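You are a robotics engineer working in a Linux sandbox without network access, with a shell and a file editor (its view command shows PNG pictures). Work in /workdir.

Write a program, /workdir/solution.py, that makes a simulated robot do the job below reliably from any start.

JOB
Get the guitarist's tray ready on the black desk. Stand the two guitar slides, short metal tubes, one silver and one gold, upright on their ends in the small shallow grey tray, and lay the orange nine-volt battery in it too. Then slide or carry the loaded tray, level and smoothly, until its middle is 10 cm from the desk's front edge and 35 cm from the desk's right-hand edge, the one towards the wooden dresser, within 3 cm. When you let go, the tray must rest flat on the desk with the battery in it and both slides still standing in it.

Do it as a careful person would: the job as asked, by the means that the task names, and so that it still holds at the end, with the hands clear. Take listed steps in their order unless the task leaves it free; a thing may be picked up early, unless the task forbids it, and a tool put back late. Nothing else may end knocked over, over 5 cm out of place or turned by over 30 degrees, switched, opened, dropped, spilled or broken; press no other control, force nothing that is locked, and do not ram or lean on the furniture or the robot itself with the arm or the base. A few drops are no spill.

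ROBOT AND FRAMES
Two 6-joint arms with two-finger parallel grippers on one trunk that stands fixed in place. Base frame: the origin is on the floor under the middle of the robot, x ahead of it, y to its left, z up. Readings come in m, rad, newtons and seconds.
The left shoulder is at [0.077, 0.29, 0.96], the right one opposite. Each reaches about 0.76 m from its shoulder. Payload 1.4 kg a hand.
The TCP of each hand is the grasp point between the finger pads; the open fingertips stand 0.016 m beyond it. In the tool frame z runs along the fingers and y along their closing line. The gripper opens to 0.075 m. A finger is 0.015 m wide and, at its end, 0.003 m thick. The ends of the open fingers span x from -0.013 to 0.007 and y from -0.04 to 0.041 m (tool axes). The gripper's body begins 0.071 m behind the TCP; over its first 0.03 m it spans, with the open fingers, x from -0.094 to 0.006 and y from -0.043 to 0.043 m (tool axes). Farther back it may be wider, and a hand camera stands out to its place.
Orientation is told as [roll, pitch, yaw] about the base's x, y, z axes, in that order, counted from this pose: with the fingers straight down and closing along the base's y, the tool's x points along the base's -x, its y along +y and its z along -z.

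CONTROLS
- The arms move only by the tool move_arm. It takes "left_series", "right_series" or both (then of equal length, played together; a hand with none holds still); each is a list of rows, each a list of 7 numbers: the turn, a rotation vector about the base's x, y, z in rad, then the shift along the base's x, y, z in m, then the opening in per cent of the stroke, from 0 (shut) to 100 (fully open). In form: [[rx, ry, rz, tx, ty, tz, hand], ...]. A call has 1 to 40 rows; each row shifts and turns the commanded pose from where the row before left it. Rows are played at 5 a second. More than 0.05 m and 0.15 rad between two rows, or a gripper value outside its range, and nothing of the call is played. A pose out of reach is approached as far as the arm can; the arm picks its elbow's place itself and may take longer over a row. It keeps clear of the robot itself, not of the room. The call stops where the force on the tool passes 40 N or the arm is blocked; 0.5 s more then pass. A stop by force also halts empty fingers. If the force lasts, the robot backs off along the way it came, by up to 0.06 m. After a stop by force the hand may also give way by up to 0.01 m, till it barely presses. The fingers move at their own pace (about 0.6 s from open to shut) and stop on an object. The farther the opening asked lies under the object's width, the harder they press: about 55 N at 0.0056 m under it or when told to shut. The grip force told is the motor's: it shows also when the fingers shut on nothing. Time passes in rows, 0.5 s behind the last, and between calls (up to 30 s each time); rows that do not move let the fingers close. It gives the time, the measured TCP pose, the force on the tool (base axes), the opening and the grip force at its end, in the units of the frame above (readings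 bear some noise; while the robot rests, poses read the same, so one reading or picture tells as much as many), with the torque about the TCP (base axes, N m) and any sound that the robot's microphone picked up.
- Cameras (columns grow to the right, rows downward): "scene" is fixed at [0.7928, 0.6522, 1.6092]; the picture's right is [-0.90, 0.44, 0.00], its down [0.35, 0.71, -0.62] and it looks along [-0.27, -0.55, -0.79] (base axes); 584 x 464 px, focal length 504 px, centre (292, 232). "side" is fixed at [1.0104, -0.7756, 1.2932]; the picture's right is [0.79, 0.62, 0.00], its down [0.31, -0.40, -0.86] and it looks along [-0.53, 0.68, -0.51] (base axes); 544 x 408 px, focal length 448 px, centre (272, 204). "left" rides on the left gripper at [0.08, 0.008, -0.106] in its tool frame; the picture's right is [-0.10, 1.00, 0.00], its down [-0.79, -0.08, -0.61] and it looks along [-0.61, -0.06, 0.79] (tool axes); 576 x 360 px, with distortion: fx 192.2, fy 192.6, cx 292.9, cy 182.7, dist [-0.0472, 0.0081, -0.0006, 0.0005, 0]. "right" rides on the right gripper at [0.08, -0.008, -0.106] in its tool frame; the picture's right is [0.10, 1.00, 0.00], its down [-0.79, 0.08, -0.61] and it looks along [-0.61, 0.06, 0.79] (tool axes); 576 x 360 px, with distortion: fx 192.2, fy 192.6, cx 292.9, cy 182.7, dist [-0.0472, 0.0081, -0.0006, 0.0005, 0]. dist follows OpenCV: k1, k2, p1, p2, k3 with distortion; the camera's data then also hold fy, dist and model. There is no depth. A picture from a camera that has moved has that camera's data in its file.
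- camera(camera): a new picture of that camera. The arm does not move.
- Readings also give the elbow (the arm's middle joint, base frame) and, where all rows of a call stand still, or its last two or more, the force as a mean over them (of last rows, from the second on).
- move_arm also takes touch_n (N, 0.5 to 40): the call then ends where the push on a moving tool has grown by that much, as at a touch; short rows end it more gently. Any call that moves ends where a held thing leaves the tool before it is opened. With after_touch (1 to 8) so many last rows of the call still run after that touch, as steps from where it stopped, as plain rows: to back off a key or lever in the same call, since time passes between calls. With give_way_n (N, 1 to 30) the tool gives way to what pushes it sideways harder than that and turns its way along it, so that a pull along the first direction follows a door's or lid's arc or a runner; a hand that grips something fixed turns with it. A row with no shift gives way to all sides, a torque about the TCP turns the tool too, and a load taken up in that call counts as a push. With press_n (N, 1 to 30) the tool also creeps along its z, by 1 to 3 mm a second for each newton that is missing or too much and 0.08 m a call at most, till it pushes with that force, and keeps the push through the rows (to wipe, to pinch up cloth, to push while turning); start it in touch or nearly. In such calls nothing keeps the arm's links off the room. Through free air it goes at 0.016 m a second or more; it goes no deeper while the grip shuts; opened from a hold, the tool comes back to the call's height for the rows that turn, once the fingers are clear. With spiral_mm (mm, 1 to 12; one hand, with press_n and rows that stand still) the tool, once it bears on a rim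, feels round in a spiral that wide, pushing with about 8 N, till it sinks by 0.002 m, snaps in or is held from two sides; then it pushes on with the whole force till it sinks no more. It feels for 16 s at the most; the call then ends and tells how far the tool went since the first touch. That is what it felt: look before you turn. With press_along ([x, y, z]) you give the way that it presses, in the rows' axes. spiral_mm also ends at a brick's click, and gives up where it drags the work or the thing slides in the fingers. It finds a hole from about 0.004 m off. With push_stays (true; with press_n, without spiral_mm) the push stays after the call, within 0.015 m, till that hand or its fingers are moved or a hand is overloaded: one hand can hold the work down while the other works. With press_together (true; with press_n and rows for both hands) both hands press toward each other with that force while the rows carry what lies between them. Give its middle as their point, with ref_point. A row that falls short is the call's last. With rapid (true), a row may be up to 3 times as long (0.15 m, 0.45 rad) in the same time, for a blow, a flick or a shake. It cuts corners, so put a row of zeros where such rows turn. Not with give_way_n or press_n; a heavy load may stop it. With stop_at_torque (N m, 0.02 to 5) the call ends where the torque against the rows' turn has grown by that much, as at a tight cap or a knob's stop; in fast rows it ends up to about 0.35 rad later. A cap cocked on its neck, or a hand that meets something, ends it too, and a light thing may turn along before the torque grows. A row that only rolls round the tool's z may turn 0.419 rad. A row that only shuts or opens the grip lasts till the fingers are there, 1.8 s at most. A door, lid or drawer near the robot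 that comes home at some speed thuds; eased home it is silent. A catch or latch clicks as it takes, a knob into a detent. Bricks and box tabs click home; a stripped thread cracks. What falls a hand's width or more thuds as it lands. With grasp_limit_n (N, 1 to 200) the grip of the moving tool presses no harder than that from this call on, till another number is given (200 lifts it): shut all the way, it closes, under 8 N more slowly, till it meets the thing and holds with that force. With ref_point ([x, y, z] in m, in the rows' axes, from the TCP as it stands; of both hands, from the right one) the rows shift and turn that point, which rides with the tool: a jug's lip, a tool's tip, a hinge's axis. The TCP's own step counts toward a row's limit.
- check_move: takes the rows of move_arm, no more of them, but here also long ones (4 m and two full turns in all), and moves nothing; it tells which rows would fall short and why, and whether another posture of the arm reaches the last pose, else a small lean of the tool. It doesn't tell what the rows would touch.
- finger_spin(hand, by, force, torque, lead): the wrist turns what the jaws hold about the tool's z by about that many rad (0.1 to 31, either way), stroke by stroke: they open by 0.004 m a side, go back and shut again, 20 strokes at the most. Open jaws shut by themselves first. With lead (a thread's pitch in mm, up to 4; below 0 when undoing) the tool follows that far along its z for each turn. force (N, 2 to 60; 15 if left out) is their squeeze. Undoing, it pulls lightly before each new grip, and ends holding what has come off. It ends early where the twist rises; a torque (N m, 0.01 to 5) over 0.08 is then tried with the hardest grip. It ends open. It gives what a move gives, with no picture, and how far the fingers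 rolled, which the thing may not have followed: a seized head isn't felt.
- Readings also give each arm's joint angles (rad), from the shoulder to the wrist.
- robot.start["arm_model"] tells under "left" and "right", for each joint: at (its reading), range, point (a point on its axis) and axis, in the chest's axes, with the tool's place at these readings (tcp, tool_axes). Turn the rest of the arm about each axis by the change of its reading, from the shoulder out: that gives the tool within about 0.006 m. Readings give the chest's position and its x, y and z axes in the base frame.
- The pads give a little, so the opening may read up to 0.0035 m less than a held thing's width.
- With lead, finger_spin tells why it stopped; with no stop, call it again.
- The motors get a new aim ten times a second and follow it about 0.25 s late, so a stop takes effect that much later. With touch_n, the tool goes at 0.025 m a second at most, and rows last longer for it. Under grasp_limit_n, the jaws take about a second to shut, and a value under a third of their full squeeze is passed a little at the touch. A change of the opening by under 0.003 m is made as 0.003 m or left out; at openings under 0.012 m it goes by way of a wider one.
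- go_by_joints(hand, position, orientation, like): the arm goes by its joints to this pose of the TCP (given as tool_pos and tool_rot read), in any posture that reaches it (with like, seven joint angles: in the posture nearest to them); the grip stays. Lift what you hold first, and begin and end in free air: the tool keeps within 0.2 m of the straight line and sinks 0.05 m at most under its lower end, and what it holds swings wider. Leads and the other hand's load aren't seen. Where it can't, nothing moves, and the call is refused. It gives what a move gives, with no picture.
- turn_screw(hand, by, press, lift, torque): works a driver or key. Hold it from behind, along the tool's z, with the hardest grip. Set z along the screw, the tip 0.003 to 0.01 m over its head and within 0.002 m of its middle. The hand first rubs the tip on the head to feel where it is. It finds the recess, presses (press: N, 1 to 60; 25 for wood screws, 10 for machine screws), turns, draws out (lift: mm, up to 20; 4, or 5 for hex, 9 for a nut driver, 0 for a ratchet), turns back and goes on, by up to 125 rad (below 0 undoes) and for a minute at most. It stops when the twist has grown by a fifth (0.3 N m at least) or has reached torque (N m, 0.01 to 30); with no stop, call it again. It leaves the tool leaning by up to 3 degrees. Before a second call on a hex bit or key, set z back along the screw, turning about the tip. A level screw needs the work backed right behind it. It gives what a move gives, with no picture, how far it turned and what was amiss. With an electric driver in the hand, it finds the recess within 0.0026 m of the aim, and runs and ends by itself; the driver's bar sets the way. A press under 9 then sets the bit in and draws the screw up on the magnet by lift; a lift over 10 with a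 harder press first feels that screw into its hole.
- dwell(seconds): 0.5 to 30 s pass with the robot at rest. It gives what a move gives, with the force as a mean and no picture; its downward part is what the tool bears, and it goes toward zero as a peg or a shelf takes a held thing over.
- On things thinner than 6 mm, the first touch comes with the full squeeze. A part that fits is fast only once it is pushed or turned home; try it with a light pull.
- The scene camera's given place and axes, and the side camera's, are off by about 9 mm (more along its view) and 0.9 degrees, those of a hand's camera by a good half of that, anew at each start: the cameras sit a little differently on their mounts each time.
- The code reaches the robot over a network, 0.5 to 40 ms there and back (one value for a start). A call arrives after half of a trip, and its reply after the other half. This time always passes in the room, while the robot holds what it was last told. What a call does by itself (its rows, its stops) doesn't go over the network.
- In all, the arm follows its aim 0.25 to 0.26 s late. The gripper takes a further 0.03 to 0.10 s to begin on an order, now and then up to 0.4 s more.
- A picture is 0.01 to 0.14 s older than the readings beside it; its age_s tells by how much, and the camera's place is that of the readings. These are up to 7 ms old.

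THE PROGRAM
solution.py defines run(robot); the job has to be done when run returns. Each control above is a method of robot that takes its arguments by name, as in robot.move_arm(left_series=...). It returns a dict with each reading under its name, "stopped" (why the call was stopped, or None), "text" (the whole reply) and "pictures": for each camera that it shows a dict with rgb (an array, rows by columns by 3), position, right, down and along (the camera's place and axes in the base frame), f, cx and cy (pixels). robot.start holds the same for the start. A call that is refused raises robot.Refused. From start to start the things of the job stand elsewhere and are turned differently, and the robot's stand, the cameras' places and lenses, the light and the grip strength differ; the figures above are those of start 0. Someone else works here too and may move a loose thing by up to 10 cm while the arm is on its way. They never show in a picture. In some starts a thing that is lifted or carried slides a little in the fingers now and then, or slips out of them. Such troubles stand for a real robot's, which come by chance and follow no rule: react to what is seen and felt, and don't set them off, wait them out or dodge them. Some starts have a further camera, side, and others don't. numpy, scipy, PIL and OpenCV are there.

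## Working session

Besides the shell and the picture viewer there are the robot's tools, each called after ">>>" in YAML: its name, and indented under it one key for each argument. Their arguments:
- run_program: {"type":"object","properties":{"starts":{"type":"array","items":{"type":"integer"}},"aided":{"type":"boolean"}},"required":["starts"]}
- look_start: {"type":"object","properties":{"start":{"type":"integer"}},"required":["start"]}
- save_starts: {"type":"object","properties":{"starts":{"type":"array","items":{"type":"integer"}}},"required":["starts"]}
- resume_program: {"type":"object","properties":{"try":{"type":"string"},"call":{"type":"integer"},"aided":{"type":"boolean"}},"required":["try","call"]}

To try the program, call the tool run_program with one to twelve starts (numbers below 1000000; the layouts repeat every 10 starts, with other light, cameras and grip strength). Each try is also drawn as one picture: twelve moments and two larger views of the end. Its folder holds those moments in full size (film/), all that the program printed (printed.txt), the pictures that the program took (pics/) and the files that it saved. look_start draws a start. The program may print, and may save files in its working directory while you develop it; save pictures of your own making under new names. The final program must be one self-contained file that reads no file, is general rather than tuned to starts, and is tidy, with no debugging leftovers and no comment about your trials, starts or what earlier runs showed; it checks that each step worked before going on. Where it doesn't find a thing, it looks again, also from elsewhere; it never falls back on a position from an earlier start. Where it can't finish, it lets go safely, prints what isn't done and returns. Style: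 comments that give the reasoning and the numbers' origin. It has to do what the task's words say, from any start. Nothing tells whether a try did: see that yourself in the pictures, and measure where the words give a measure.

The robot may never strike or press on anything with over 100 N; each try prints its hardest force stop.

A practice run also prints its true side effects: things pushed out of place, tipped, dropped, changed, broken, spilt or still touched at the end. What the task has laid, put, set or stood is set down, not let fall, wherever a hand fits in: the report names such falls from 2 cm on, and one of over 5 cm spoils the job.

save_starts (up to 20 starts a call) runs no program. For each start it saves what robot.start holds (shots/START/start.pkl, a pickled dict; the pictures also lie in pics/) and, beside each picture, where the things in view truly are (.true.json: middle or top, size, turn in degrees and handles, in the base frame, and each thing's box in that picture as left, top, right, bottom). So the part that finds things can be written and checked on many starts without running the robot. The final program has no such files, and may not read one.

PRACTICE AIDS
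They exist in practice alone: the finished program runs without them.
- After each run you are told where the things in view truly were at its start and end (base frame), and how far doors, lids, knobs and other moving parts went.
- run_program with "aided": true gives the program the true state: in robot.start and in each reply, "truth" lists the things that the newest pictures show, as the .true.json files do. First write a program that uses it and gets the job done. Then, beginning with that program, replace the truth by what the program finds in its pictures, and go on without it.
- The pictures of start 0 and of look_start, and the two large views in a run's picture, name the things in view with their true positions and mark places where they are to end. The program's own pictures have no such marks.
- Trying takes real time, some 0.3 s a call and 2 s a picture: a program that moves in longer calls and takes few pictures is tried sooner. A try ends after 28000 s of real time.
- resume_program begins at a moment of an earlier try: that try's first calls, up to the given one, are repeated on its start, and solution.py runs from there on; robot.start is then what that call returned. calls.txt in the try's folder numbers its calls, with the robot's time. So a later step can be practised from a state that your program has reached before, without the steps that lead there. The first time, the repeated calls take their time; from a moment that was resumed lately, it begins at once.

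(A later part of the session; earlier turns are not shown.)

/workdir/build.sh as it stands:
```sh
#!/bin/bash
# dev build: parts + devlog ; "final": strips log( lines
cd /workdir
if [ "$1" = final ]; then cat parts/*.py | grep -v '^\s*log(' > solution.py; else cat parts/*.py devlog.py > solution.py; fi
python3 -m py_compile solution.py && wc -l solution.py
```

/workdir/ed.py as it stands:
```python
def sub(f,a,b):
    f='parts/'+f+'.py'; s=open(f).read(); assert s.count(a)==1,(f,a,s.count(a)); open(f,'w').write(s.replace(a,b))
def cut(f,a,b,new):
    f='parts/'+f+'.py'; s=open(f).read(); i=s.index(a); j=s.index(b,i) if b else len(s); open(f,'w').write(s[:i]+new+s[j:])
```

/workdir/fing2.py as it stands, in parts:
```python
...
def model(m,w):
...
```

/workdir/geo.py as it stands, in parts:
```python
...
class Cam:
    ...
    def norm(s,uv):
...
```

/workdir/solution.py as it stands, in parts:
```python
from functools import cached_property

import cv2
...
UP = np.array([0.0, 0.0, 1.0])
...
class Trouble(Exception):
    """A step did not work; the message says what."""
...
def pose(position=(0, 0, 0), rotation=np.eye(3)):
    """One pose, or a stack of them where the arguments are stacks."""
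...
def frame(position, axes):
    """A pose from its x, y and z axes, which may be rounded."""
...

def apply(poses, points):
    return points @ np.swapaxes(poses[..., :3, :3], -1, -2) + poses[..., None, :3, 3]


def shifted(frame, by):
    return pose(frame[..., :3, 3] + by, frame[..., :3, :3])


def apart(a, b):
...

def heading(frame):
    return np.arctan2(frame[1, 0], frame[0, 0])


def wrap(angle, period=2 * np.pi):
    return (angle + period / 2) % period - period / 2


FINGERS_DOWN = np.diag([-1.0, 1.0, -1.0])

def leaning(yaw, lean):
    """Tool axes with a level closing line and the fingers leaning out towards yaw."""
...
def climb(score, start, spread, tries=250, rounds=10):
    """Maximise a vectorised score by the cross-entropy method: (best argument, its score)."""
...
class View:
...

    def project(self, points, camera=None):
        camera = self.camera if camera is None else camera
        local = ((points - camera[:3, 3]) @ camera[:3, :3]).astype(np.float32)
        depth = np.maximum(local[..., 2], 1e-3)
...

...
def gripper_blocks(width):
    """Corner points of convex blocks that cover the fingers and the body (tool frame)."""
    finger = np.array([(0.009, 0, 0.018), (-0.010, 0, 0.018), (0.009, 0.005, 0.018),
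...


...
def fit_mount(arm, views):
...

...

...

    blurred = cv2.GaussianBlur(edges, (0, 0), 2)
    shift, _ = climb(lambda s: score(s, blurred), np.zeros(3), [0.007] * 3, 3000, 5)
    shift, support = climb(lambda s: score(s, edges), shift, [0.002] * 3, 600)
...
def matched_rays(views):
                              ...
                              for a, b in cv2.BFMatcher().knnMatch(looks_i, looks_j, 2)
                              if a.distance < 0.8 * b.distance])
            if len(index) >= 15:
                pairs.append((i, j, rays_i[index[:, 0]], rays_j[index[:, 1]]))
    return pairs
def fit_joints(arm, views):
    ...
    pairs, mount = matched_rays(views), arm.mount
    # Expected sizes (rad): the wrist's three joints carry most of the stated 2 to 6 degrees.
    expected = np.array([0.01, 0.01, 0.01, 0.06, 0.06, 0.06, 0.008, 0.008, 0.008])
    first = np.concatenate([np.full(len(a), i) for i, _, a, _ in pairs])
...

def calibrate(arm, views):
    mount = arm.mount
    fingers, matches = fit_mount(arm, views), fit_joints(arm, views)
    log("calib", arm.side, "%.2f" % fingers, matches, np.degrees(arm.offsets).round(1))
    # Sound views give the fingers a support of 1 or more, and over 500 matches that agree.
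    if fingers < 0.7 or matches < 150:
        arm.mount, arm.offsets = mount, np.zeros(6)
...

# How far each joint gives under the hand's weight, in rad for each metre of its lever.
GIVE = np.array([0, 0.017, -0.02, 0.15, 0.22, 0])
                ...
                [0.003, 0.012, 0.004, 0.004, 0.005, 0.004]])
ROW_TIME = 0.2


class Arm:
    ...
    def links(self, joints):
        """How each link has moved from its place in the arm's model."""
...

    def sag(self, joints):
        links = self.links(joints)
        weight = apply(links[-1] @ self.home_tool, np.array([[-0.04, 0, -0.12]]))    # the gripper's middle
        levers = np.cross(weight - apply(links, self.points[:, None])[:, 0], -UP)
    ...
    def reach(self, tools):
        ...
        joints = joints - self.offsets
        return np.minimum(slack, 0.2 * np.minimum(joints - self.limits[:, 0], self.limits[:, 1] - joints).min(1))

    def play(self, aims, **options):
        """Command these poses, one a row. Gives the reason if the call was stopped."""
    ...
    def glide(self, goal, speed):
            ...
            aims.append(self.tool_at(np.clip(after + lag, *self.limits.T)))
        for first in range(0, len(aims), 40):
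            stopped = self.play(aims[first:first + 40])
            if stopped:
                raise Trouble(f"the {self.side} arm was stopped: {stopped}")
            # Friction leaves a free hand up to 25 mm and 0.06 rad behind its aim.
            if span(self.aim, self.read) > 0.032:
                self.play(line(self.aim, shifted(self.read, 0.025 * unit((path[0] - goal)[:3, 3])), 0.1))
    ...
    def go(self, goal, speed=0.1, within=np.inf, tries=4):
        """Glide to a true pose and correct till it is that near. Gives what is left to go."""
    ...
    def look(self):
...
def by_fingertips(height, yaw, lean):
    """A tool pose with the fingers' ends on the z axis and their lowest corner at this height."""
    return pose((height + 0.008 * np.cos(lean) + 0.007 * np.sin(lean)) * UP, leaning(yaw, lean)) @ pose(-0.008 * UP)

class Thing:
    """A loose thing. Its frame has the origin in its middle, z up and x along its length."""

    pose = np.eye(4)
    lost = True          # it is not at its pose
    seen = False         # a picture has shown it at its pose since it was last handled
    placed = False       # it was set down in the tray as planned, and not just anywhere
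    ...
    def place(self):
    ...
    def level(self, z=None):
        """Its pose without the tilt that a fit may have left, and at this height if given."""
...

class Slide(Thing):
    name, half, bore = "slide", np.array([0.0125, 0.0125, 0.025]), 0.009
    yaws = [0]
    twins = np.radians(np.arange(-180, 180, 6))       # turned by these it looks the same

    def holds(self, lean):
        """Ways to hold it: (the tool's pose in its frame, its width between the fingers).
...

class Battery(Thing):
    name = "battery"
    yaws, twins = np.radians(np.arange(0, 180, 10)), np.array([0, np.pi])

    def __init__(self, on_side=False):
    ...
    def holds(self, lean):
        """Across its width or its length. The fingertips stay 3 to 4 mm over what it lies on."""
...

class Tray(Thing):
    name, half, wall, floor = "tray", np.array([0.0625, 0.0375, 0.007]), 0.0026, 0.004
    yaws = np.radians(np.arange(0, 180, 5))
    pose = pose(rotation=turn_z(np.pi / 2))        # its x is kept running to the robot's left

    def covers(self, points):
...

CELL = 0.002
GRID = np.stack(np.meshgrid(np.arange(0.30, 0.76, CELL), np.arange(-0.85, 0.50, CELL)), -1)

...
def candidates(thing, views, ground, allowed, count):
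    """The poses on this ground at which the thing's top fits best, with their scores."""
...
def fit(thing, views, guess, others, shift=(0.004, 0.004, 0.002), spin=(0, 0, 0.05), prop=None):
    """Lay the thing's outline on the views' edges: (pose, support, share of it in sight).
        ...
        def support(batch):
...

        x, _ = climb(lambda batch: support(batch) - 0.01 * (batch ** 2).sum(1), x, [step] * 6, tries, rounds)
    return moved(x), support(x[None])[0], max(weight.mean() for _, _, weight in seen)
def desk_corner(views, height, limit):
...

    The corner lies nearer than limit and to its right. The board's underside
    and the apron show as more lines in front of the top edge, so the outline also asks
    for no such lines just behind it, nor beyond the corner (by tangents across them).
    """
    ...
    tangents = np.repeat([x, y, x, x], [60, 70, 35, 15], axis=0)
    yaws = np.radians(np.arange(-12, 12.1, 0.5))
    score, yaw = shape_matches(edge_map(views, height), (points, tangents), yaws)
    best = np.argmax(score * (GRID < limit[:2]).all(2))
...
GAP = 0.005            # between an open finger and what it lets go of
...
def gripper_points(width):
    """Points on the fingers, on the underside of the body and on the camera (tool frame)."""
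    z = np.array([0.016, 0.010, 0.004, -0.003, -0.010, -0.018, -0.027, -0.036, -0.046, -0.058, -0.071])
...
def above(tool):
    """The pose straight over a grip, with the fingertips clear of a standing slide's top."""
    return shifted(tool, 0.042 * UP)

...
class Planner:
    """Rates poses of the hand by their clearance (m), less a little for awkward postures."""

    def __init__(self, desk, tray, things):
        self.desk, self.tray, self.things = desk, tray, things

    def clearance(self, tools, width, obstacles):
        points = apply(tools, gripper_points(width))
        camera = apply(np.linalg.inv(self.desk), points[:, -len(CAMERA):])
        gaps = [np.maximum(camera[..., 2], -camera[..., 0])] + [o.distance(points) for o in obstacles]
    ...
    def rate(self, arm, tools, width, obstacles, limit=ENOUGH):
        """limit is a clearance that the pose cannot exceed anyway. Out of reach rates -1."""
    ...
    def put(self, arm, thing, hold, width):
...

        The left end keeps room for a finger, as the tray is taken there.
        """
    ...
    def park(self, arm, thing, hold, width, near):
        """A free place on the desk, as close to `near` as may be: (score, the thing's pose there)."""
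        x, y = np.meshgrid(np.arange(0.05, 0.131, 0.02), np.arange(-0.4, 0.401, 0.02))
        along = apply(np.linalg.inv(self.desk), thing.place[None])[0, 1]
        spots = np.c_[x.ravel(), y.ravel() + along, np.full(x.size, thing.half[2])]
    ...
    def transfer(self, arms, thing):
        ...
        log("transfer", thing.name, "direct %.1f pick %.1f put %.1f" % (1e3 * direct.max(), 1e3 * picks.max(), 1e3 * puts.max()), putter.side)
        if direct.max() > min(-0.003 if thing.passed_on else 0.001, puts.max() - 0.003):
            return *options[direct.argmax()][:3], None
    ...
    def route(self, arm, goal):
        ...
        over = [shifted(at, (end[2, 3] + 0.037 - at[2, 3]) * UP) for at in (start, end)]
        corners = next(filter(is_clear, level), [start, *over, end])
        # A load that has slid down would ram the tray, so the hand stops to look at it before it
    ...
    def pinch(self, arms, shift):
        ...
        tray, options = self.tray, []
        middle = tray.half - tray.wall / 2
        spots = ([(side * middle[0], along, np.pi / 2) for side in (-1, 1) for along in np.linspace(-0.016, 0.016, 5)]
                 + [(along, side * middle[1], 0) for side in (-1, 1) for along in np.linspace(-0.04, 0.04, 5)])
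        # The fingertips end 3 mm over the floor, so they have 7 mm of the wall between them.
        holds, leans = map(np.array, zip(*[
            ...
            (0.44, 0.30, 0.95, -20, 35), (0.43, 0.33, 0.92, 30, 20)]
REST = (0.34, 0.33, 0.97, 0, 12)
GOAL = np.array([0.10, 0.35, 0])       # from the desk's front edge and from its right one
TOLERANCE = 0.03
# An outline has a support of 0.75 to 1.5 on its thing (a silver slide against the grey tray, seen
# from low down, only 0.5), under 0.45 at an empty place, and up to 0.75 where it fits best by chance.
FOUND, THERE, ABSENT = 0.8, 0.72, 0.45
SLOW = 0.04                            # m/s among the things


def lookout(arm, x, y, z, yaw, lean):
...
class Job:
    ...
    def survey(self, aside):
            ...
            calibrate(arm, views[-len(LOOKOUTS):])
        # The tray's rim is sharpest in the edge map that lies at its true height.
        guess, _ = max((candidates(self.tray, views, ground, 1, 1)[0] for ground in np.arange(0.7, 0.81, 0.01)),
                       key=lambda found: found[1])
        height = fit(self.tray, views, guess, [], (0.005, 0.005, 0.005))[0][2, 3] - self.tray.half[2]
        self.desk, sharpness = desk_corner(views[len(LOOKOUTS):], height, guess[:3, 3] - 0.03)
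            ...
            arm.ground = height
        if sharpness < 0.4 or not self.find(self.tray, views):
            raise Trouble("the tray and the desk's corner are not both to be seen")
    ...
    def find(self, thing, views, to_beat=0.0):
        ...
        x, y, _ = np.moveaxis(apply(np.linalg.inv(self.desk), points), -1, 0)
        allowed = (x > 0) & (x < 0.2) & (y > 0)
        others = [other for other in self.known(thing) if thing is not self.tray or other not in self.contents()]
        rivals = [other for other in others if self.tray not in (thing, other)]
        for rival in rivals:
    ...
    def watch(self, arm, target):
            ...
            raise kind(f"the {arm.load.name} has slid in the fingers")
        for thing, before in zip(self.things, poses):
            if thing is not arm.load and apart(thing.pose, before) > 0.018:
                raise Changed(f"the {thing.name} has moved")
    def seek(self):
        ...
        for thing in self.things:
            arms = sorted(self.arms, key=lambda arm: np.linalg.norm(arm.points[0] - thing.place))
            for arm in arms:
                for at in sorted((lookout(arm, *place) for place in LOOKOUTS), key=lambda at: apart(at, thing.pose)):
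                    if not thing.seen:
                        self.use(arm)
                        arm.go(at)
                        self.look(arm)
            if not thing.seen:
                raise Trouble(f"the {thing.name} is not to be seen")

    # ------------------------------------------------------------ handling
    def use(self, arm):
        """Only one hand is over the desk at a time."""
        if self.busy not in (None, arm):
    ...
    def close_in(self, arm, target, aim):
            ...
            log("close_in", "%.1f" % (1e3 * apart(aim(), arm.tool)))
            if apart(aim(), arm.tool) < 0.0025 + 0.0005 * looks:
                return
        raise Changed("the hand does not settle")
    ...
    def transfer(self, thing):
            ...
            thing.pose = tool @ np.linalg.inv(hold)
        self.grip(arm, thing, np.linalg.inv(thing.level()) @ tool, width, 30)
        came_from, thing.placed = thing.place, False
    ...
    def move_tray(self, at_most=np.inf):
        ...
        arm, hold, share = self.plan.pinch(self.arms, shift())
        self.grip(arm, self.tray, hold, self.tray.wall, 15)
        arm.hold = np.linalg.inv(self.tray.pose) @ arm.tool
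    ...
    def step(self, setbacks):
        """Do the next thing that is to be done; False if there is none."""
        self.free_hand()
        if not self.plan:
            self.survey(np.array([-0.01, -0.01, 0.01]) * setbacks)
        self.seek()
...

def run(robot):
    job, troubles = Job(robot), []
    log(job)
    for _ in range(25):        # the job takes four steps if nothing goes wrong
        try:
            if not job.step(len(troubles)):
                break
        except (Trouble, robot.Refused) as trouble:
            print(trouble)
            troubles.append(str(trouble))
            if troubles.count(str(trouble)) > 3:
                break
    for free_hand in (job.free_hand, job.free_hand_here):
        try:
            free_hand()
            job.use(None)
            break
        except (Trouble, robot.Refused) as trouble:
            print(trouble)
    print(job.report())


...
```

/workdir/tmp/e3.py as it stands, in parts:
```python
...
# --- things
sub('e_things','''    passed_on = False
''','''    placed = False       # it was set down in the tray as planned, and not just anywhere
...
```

```bash
cd /workdir; python3 - <<'E'
import re,glob,numpy as np
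F=[];M=[];D=[];W=[];K=[]
for f in sorted(glob.glob('runs/01[0-9]*/dev.txt')):
    t=open(f).read()
    for m in re.finditer(r'calib \w+ ([\d.]+) (\d+)',t): F.append(float(m[1])); M.append(int(m[2]))
    for m in re.finditer(r'desk \[.*\] (-?[\d.]+) ([\d.]+)',t): D.append(float(m[2]))
    for m in re.finditer(r'\[(\d+) \d+s\] lowered.*?\n\[(\d+) \d+s\] (?:transfer|pinch)',t,re.S): K.append((int(m[2])-int(m[1]),f[5:17]))
    for m in re.finditer(r'grip (\w+)\(.*width ([\d.]+)',t): W.append((m[1],float(m[2])))
print(len(F),sorted(F)[:5],sorted(M)[:5],sorted(D)[:5],sorted(K)[-8:])
for k in('slide','tray','battery'):
    w=sorted(v for n,v in W if n==k); print(k,len(w),w[:4],[x for x in w if x<35][-4:],[x for x in w if x>35][:2],w[-2:])
E
./build.sh final; awk 'length>110' solution.py | wc -l; awk 'length>100' solution.py | wc -l; python3 -m pyflakes solution.py 2>&1 | head
```

```text
130 [0.92, 0.93, 0.94, 0.94, 0.95] [597, 617, 628, 630, 632] [0.53, 0.61, 0.62, 0.62, 0.63] [(8, '019_start172'), (8, '019_start174'), (8, '019_start175'), (8, '019_start175'), (8, '019_start177'), (10, '015_start140'), (14, '017_start159'), (15, '014_start113')]
slide 147 [23.4, 23.6, 23.6, 23.6] [24.4, 24.4, 24.5, 24.5] [] [24.5, 24.5]
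tray 68 [2.0, 2.0, 2.1, 2.1] [2.7, 2.7, 2.8, 2.8] [] [2.8, 2.8]
battery 87 [18.9, 19.2, 25.1, 25.1] [25.6, 25.6, 25.6, 28.3] [47.3, 47.3] [47.3, 48.5]
1321 solution.py
14
62
python3.13: No module named pyflakes
```

```bash
cd /workdir; python3 - <<'E'
from ed import *
# ---- a_base
sub('a_base','from functools import cached_property\n','''"""Load the guitarist's tray with two slides and a battery, and slide it to its place on the desk.

The readings put a hand several degrees from where it truly is and the fixed cameras are off by about
a centimetre, while the tray leaves only some millimetres round what goes into it. So the work is
done by the hand cameras:

1. Each hand looks over the desk from eight poses. These pictures calibrate its camera and its joints,
   and they show the desk's front right corner, the tray, the slides and the battery. Things are known
   by their outlines, as bare metal and grey plastic take on the colour of the light around them.
2. The slides and then the battery are carried into the tray. The hand stops to look on its way, so a
   thing that has been moved or has slid in the fingers is noticed, and the step is planned anew.
3. The tray is taken by a wall and slid over the desk, which keeps it level.

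After each step, all that it touched has to be seen again before the next one is chosen.
Lengths are in metres and angles in radians unless said otherwise.
"""
from functools import cached_property
''')
sub('a_base','''def apply(poses, points):
''','''def apply(poses, points):
    """Points of a thing's own frame in the outer frame, for one pose or a stack of them."""
''')
sub('a_base','''def shifted(frame, by):
    return pose(frame[..., :3, 3] + by, frame[..., :3, :3])''','''def shifted(at, by):
    return pose(at[..., :3, 3] + by, at[..., :3, :3])''')
sub('a_base','''def heading(frame):
    return np.arctan2(frame[1, 0], frame[0, 0])''','''def heading(at):
    return np.arctan2(at[1, 0], at[0, 0])''')
sub('a_base','''def wrap(angle, period=2 * np.pi):
    return (angle + period / 2) % period - period / 2''','''def wrap(angle):
    return (angle + np.pi) % (2 * np.pi) - np.pi''')
sub('a_base','FINGERS_DOWN = np.diag([-1.0, 1.0, -1.0])','FINGERS_DOWN = np.diag([-1.0, 1.0, -1.0])       # the tool\'s axes from which orientations are counted')
# ---- b_view
sub('b_view','''    def project(self, points, camera=None):
''','''    def project(self, points, camera=None):
        """The pixels of these points, by OpenCV's lens model."""
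''')
sub('b_view','''    """Corner points of convex blocks that cover the fingers and the body (tool frame)."""''',
'''    """Corners of convex blocks that cover the fingers and the body with about 2 mm to spare (tool frame)."""''')
# ---- c_calib
sub('c_calib','''    blurred = cv2.GaussianBlur(edges, (0, 0), 2)
''','''    # The camera's place is given to about 5 mm: search that widely on blurred edges, then finely.
    blurred = cv2.GaussianBlur(edges, (0, 0), 2)
''')
sub('c_calib','''                              if a.distance < 0.8 * b.distance])
            if len(index) >= 15:
''','''                              if a.distance < 0.8 * b.distance])       # Lowe's ratio test
            if len(index) >= 15:       # fewer are mostly chance
''')
sub('c_calib','''    # Expected sizes (rad): the wrist's three joints carry most of the stated 2 to 6 degrees.
''','''    # Expected sizes: the wrist's three joints carry most of the hand's stated 2 to 6 degrees of
    # error, and the camera is turned on its mount by half a degree.
''')
sub('c_calib','''.sum()



def calibrate(arm, views):
''','''.sum()


def calibrate(arm, views):
    """Fit the arm's model to these views, or leave it as it was if they do not bear the fit out."""
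''')
sub('c_calib','''    # Sound views give the fingers a support of 1 or more, and over 500 matches that agree.
''','''    # An outline that lies on its edges has a support of about 1, and a furnished room gives
    # several hundred matches that agree.
''')
# ---- d_arm
sub('d_arm','''# How far each joint gives under''','''# Both tables are constants of this kind of arm, measured joint by joint from the shoulder out.
# How far each joint gives under''')
sub('d_arm','ROW_TIME = 0.2\n','ROW_TIME, MAX_ROWS = 0.2, 40       # of move_arm\n')
sub('d_arm','''        for first in range(0, len(aims), 40):
            stopped = self.play(aims[first:first + 40])''','''        for first in range(0, len(aims), MAX_ROWS):
            stopped = self.play(aims[first:first + MAX_ROWS])''')
sub('d_arm','''            # Friction leaves a free hand up to 25 mm and 0.06 rad behind its aim.
''','''            # Friction leaves a free hand up to 25 mm and 0.06 rad behind its aim. Farther behind, it
            # presses on something, and is taken back by those 25 mm so that it comes loose.
''')
sub('d_arm','''    def sag(self, joints):
''','''    def sag(self, joints):
        """The turn of each joint that its motor does not read."""
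''')
sub('d_arm','''        weight = apply(links[-1] @ self.home_tool, np.array([[-0.04, 0, -0.12]]))    # the gripper's middle''',
'''        weight = apply(links[-1] @ self.home_tool, np.array([[-0.04, 0, -0.12]]))     # the gripper's middle''')
sub('d_arm','''        return np.minimum(slack, 0.2 * np.minimum(joints - self.limits[:, 0], self.limits[:, 1] - joints).min(1))''',
'''        to_limit = np.minimum(joints - self.limits[:, 0], self.limits[:, 1] - joints).min(1)
        return np.minimum(slack, 0.2 * to_limit)''')
# ---- e_things
sub('e_things','''    return pose((height + 0.008 * np.cos(lean) + 0.007 * np.sin(lean)) * UP, leaning(yaw, lean)) @ pose(-0.008 * UP)''',
'''    # The middle of the pads' last 16 mm lies 8 mm beyond the TCP, and their edge 7 mm beside it.
    middle = height + 0.008 * np.cos(lean) + 0.007 * np.sin(lean)
    return pose(middle * UP, leaning(yaw, lean)) @ pose(-0.008 * UP)''')
sub('e_things','''    """A loose thing. Its frame has the origin in its middle, z up and x along its length."""
''','''    """A loose thing. Its frame has the origin in its middle, z up and x along its length.

    Each kind has `half`, half its size along these axes, and `yaws`, the turns to search it at.
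    """
''')
sub('e_things','''class Slide(Thing):
''','''class Slide(Thing):
    """A tube 50 mm long and 25 mm across, with a bore of 18 mm."""

''')
sub('e_things','''class Battery(Thing):
''','''class Battery(Thing):
    """A nine-volt block: its case measures 44.4 x 25.6 x 16.6 mm, and with the terminals it is 48 mm long."""

''')
sub('e_things','''class Tray(Thing):
''','''class Tray(Thing):
    """It measures 125 x 75 x 14 mm, with walls of 2.6 mm and a floor of 4 mm."""

''')
sub('e_things','''CELL = 0.002
''','''# The level area in front of the robot that the arms reach, in cells about as fine as a pixel there.
CELL = 0.002
''')
sub('e_things','''        x, _ = climb(lambda batch: support(batch) - 0.01 * (batch ** 2).sum(1), x, [step] * 6, tries, rounds)''',
'''        # The small cost keeps it at the guess in the ways about which the views tell nothing.
        x, _ = climb(lambda batch: support(batch) - 0.01 * (batch ** 2).sum(1), x, [step] * 6, tries, rounds)''')
sub('e_things','''    The corner lies nearer than limit and to its right. The board's underside
    and the apron show as more lines in front of the top edge, so the outline also asks
    for no such lines just behind it, nor beyond the corner (by tangents across them).''',
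'''    The corner lies nearer than limit and to its right. The board's underside and the apron show
    as more lines in front of the top edge, so the outline also asks for no such lines just behind
    it, nor beyond the corner (by tangents across them).''')
sub('e_things','''    yaws = np.radians(np.arange(-12, 12.1, 0.5))
''','''    yaws = np.radians(np.arange(-12, 12.1, 0.5))         # the robot stands facing the desk
''')
E
./build.sh final; awk 'length>110 {print FILENAME": "FNR": "$0}' solution.py; grep -n "wrap(" solution.py
```

```text
1359 solution.py
solution.py: 887:         options = [(arm, hold, width, lean) for arm in arms for lean in LEANS for hold, width in thing.holds(lean)]
solution.py: 920:         level = [[start, end]] + [[start, shifted(middle, side * aside), end] for side in (0.03, -0.03, 0.06, -0.06)]
solution.py: 938:         spots = ([(side * middle[0], along, np.pi / 2) for side in (-1, 1) for along in np.linspace(-0.016, 0.016, 5)]
solution.py: 939:                  + [(along, side * middle[1], 0) for side in (-1, 1) for along in np.linspace(-0.04, 0.04, 5)])
solution.py: 950:                 score = np.minimum(first, self.rate(arm, shifted(tools, share * shift), width, [])) - 0.002 * leans
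solution.py: 998:         guess, _ = max((candidates(self.tray, views, ground, 1, 1)[0] for ground in np.arange(0.7, 0.81, 0.01)),
solution.py: 1031:         others = [other for other in self.known(thing) if thing is not self.tray or other not in self.contents()]
solution.py: 1092:             at, support, _ = fit(thing, [view], guess, self.known(thing), (0.004, 0.004, 0.002 if sized else 0.0003))
solution.py: 1144:                 for at in sorted((lookout(arm, *place) for place in LOOKOUTS), key=lambda at: apart(at, thing.pose)):
solution.py: 1228:                 self.close_in(arm, self.tray, lambda: shifted(self.tray.level() @ spot @ arm.hold, 0.018 * UP))
solution.py: 1300:         return not (thing.lost or thing.tipped) and self.tray.covers(apply(thing.pose, 0.9 * thing.foot)).all()
solution.py: 1332:         missing = [f"a {thing.name} is not seen in the tray" for thing in self.things[1:] if not self.is_in(thing)]
85:def wrap(angle):
859:        return TURNS[abs(wrap(pointing - away)) < np.radians(50)]
```

```bash
cd /workdir; python3 - <<'E'
from ed import *
# ---- f_plan
sub('f_plan','''    """Points on the fingers, on the underside of the body and on the camera (tool frame)."""''',
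'''    """Points on the fingers, the body's underside and the camera (tool frame), by their stated sizes."""''')
sub('f_plan','''    """The pose straight over a grip, with the fingertips clear of a standing slide's top."""
''','''    """The pose straight over a grip. Fingertips reach 32 mm down a slide, so this clears it by 10 mm."""
''')
sub('f_plan','''    """Rates poses of the hand by their clearance (m), less a little for awkward postures."""
''','''    """Rates poses of the hand by their clearance (m), less a little for awkward postures.

    The gripper's model errs on the large side, so a few millimetres under zero are still taken
    where nothing is better.
    """
''')
sub('f_plan','''    def clearance(self, tools, width, obstacles):
''','''    def clearance(self, tools, width, obstacles):
        """The least gap between the gripper and the obstacles, or the camera and the desk, for each pose."""
''')
sub('f_plan','''        The left end keeps room for a finger, as the tray is taken there.''',
'''        The left end keeps 7 mm more room for a finger, as the tray is taken there.''')
sub('f_plan','''        x, y = np.meshgrid(np.arange(0.05, 0.131, 0.02), np.arange(-0.4, 0.401, 0.02))
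''','''        # Well behind the desk's edge yet within reach, and 25 mm from all else to leave room for a finger.
        x, y = np.meshgrid(np.arange(0.05, 0.131, 0.02), np.arange(-0.4, 0.401, 0.02))
''')
sub('f_plan','''        options = [(arm, hold, width, lean) for arm in arms for lean in LEANS for hold, width in thing.holds(lean)]''',
'''        options = [(arm, hold, width, lean)
                   for arm in arms for lean in LEANS for hold, width in thing.holds(lean)]''')
sub('f_plan','''        if direct.max() > min(''','''        # Passing it on costs a second grip: worth it only if that gains 3 mm where there is hardly any room.
        if direct.max() > min(''')
sub('f_plan','''        level = [[start, end]] + [[start, shifted(middle, side * aside), end] for side in (0.03, -0.03, 0.06, -0.06)]
        over =''','''        detours = [[start, shifted(middle, side * aside), end] for side in (0.03, -0.03, 0.06, -0.06)]
        # 37 mm higher, the load clears a slide that stands in the tray by 5 mm or more.
        over =''')
sub('f_plan','''next(filter(is_clear, level), ''','''next(filter(is_clear, [[start, end], *detours]), ''')
sub('f_plan','''        middle = tray.half - tray.wall / 2
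        spots = ([(side * middle[0], along, np.pi / 2) for side in (-1, 1) for along in np.linspace(-0.016, 0.016, 5)]
                 + [(along, side * middle[1], 0) for side in (-1, 1) for along in np.linspace(-0.04, 0.04, 5)])
''','''        x_wall, y_wall, _ = tray.half - tray.wall / 2
        steps = np.linspace(-1, 1, 5)       # along each wall, to about 2 cm from its ends
        spots = ([(side * x_wall, 0.016 * step, np.pi / 2) for side in (-1, 1) for step in steps]
                 + [(0.04 * step, side * y_wall, 0) for side in (-1, 1) for step in steps])
''')
sub('f_plan','''                score = np.minimum(first, self.rate(arm, shifted(tools, share * shift), width, [])) - 0.002 * leans
''','''                last = self.rate(arm, shifted(tools, share * shift), width, [])
                score = np.minimum(first, last) - 0.002 * leans
''')
# ---- g_job
sub('g_job','''REST = (0.34, 0.33, 0.97, 0, 12)
GOAL = np.array([0.10, 0.35, 0])       # from the desk's front edge and from its right one
TOLERANCE = 0.03
''','''REST = (0.34, 0.33, 0.97, 0, 12)       # in front of its own shoulder, out of the other arm's way
GOAL = np.array([0.10, 0.35, 0])       # as the job asks: from the desk's front edge and from its right one,
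TOLERANCE = 0.03                       # and within this
''')
sub('g_job','''# An outline has a support of 0.75 to 1.5 on its thing (a silver slide against the grey tray, seen
# from low down, only 0.5), under 0.45 at an empty place, and up to 0.75 where it fits best by chance.
''','''# An outline has a support of 0.75 to 1.5 on its thing (silver against the grey tray, seen from low
# down, only 0.5) and under 0.45 at an empty place. The best chance fit of a search seldom passes 0.75.
''')
sub('g_job','''SLOW = 0.04                            # m/s among the things
''','''SLOW = 0.04                            # m/s among the things; the arm's 0.25 s of delay is then 1 cm
GRIP, TRAY_GRIP = 30, 15               # N: firm on metal that is lifted, light on a thin wall that is pulled
''')
sub('g_job','''        # The tray's rim is sharpest in the edge map that lies at its true height.
        guess, _ = max((candidates(self.tray, views, ground, 1, 1)[0] for ground in np.arange(0.7, 0.81, 0.01)),
                       key=lambda found: found[1])
''','''        # Of the heights that desks have, the tray's rim is sharpest at the true one.
        guesses = [candidates(self.tray, views, ground, 1, 1)[0] for ground in np.arange(0.7, 0.81, 0.01)]
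        guess, _ = max(guesses, key=lambda found: found[1])
''')
sub('g_job','''        if sharpness < 0.4 or not''','''        # The desk's outline scores only along three quarters of its points, and black on dark is faint.
        if sharpness < 0.4 or not''')
sub('g_job','''        allowed = (x > 0) & (x < 0.2) & (y > 0)
        others = [other for other in self.known(thing) if thing is not self.tray or other not in self.contents()]
''','''        allowed = (x > 0) & (x < 0.2) & (y > 0)       # farther back the arms do not reach down
        others = [other for other in self.known(thing)
                  if thing is not self.tray or other not in self.contents()]
''')
sub('g_job','''            at, support, _ = fit(thing, [view], guess, self.known(thing), (0.004, 0.004, 0.002 if sized else 0.0003))
''','''            shift = (0.004, 0.004, 0.002 if sized else 0.0003)
            at, support, _ = fit(thing, [view], guess, self.known(thing), shift)
''')
sub('g_job','''        for thing, before in zip(self.things, poses):
''','''        # Two looks from afar differ by up to a centimetre; smaller moves are followed as the hand closes in.
        for thing, before in zip(self.things, poses):
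''')
sub('g_job','''            arms = sorted(self.arms, key=lambda arm: np.linalg.norm(arm.points[0] - thing.place))
            for arm in arms:
                for at in sorted((lookout(arm, *place) for place in LOOKOUTS), key=lambda at: apart(at, thing.pose)):
                    if not thing.seen:
                        self.use(arm)
                        arm.go(at)
                        self.look(arm)
            if not thing.seen:
                raise Trouble(f"the {thing.name} is not to be seen")
''','''            for arm in sorted(self.arms, key=lambda arm: np.linalg.norm(arm.points[0] - thing.place)):
                lookouts = [lookout(arm, *place) for place in LOOKOUTS]
                for at in sorted(lookouts, key=lambda at: apart(at, thing.pose)):
                    if not thing.seen:
                        self.use(arm)
                        arm.go(at)
                        self.look(arm)
            if thing.lost:
                raise Trouble(f"the {thing.name} is not to be seen")
            thing.seen = True        # if only faintly: from no side does its place look empty
''')
sub('g_job','''            if apart(aim(), arm.tool) < 0.0025 + 0.0005 * looks:
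''','''            # Friction leaves the hand some 2 mm off; by the last look the whole GAP has to do.
            if apart(aim(), arm.tool) < 0.0025 + 0.0005 * looks:
''')
sub('g_job','''tool, width, 30)''','''tool, width, GRIP)''')
sub('g_job','''self.tray.wall, 15)''','''self.tray.wall, TRAY_GRIP)''')
sub('g_job','''                self.close_in(arm, self.tray, lambda: shifted(self.tray.level() @ spot @ arm.hold, 0.018 * UP))
''','''                over = shifted(spot, 0.018 * UP)       # its foot is 8 mm higher than the rim
                self.close_in(arm, self.tray, lambda: self.tray.level() @ over @ arm.hold)
''')
sub('g_job','''        return not (thing.lost or thing.tipped) and self.tray.covers(apply(thing.pose, 0.9 * thing.foot)).all()
''','''        foot = apply(thing.pose, 0.9 * thing.foot)       # a little smaller, for the eye's error
        return not (thing.lost or thing.tipped) and self.tray.covers(foot).all()
''')
sub('g_job','''        missing = [f"a {thing.name} is not seen in the tray" for thing in self.things[1:] if not self.is_in(thing)]
''','''        missing = [f"a {thing.name} is not seen in the tray"
                   for thing in self.things[1:] if not self.is_in(thing)]
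''')
sub('g_job','''            if troubles.count(str(trouble)) > 3:
''','''            if troubles.count(str(trouble)) > 3:       # what comes back so often will not go away
''')
E
./build.sh final; awk 'length>110 {print FILENAME": "FNR": "$0}' solution.py; grep -n "log\b\|truth\|start [0-9]" solution.py; python3 - <<'E'
import ast,builtins
src=open('/workdir/solution.py').read(); t=ast.parse(src)
defs=[n.name for n in ast.walk(t) if isinstance(n,(ast.FunctionDef,ast.ClassDef))]
import re
print('unused defs',[d for d in defs if len(re.findall(r'\b'+d+r'\b',src))<2])
for f in [n for n in ast.walk(t) if isinstance(n,ast.FunctionDef)]:
    st={n.id for n in ast.walk(f) if isinstance(n,ast.Name) and isinstance(n.ctx,ast.Store)}|{a.arg for a in f.args.args}
    ld={n.id for n in ast.walk(f) if isinstance(n,ast.Name) and isinstance(n.ctx,ast.Load)}
    u=st-ld-{'_','self'}
    if u: print(f.name,u)
names={n.id for n in ast.walk(t) if isinstance(n,ast.Name) and isinstance(n.ctx,ast.Load)}
st={n.id for n in ast.walk(t) if isinstance(n,ast.Name) and isinstance(n.ctx,ast.Store)}|{a.arg for n in ast.walk(t) if isinstance(n,ast.arguments) for a in n.args+[x for x in (n.kwarg,n.vararg) if x]}|set(defs)
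print('undefined',names-st-set(dir(builtins)))
E
```

```text
1380 solution.py
unused defs ['run']
undefined {'Rotation', 'trouble', 'least_squares', 'change', 'np', 'cached_property', 'cv2', 'maximum_filter'}
```

```bash
cd /workdir; python3 - <<'E'
from ed import *
cut('g_job','def run(robot):',None,'''def run(robot):
    job, troubles = Job(robot), []
    log(job)
    for _ in range(25):        # the job takes four steps if nothing goes wrong
        try:
            if not job.step(len(troubles)):
                break
        except Exception as trouble:       # whatever it is, the next step begins by freeing the hand
            print(trouble)
            troubles.append(str(trouble))
            if troubles.count(str(trouble)) > 3:       # what comes back so often will not go away
                break
    for free_hand in (job.free_hand, job.free_hand_here):
        try:
            free_hand()
            job.use(None)
            break
        except Exception as trouble:
            print(trouble)
    print(job.report())
''')
sub('g_job','''        """Only one hand is over the desk at a time."""''','''        """Only one hand is over the desk at a time; with None, both are at rest."""''')
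sub('g_job','''        """Do the next thing that is to be done; False if there is none."""''','''        """Do the next thing that is to be done; False if there is none.

        A survey that has failed is repeated from lookouts that are a little farther off each time.
        """''')
E
./build.sh final; rm -rf parts_v6; cp -r parts parts_v6; cp solution.py final_v6.py; sed -n '/^# -* the job/,/def known/p' solution.py; tail -45 solution.py
```

```text
1383 solution.py
# ---------------------------------------------------------------- the job

# Where the left hand looks from (x, y, z in m, yaw and lean in degrees); the right one mirrors
# them. They differ in place and in turn, which the calibration needs, and pass well over a desk.
LOOKOUTS = [(0.38, 0.14, 0.95, -15, 12), (0.42, 0.04, 0.94, -30, 30), (0.48, 0.02, 0.89, -20, 38),
            (0.47, 0.10, 0.90, 5, 28), (0.42, 0.16, 0.91, 20, 18), (0.46, 0.24, 0.90, 0, 22),
            (0.44, 0.30, 0.95, -20, 35), (0.43, 0.33, 0.92, 30, 20)]
REST = (0.34, 0.33, 0.97, 0, 12)       # in front of its own shoulder, out of the other arm's way
GOAL = np.array([0.10, 0.35, 0])       # as the job asks: from the desk's front edge and from its right one,
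TOLERANCE = 0.03                       # and within this
# An outline has a support of 0.75 to 1.5 on its thing (silver against the grey tray, seen from low
# down, only 0.5) and under 0.45 at an empty place. The best chance fit of a search seldom passes 0.75.
SURE, FOUND, THERE, ABSENT = 0.9, 0.8, 0.72, 0.45
SLOW = 0.04                            # m/s among the things; the arm's 0.25 s of delay is then 1 cm
GRIP, TRAY_GRIP = 30, 15               # N: firm on metal that is lifted, light on a thin wall that is pulled


def lookout(arm, x, y, z, yaw, lean):
    return pose([x, arm.sign * y, z], leaning(arm.sign * np.radians(yaw), np.radians(lean)))


class Job:
    def __init__(self, robot):
        self.arms = [Arm(robot, "left"), Arm(robot, "right")]
        self.tray, self.slides, self.battery = Tray(), [Slide(), Slide()], Battery()
        self.things = [self.tray, *self.slides, self.battery]
        self.desk = self.plan = None
        self.busy = self.arms[1]

    # ------------------------------------------------------------ seeing

    def survey(self, aside):
        """Calibrate both hands, then find the desk and the things. aside shifts the lookouts."""
        views = []
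        for arm in self.arms:
            self.use(arm)
            for place in LOOKOUTS:
                arm.go(shifted(lookout(arm, *place), aside))
                views.append(arm.look())
            calibrate(arm, views[-len(LOOKOUTS):])
        # Of the heights that desks have, the tray's rim is sharpest at the true one.
        guesses = [candidates(self.tray, views, ground, 1, 1)[0] for ground in np.arange(0.7, 0.81, 0.01)]
        guess, _ = max(guesses, key=lambda found: found[1])
        height = fit(self.tray, views, guess, [], (0.005, 0.005, 0.005))[0][2, 3] - self.tray.half[2]
        self.desk, sharpness = desk_corner(views[len(LOOKOUTS):], height, guess[:3, 3] - 0.03)
        for arm in self.arms:
            arm.ground = height
        # The desk's outline scores only along three quarters of its points, and black on dark is faint.
        if sharpness < 0.4 or not self.find(self.tray, views):
            raise Trouble("the tray and the desk's corner are not both to be seen")
        for thing in self.things[1:]:
            self.find(thing, views)
        self.plan = Planner(self.desk, self.tray, self.things)

    def known(self, but):
        """
        self.free_hand()
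        if not self.plan:
            self.survey(np.array([-0.01, -0.01, 0.01]) * setbacks)
        self.seek()
        thing = next(iter(self.undone()), None)
        arrived = np.linalg.norm(self.to_go()) < TOLERANCE / 3       # the rest is for the eye's error
        if thing and (arrived or not self.hugs_tray(thing)):
            self.transfer(thing)
        elif not arrived:
            self.move_tray(0.04 if thing else np.inf)       # 4 cm free what hugs it
        return bool(thing) or not arrived

    def report(self):
        if not self.plan:
            return "Not done: nothing is in the tray, and the tray has not been moved."
        missing = [f"a {thing.name} is not seen in the tray"
                   for thing in self.things[1:] if not self.is_in(thing)]
        off = np.linalg.norm(self.to_go())
        if self.tray.lost or off > TOLERANCE:
            missing.append("the tray is not at its place")
        if missing:
            return f"Not done: {'; '.join(missing)}."
        return f"Done: the loaded tray stands {100 * off:.1f} cm from its place."


def run(robot):
    job, troubles = Job(robot), []
    for _ in range(25):        # the job takes four steps if nothing goes wrong
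        try:
            if not job.step(len(troubles)):
                break
        except Exception as trouble:       # whatever it is, the next step begins by freeing the hand
            print(trouble)
            troubles.append(str(trouble))
            if troubles.count(str(trouble)) > 3:       # what comes back so often will not go away
                break
    for free_hand in (job.free_hand, job.free_hand_here):
        try:
            free_hand()
            job.use(None)
            break
        except Exception as trouble:
            print(trouble)
    print(job.report())
```

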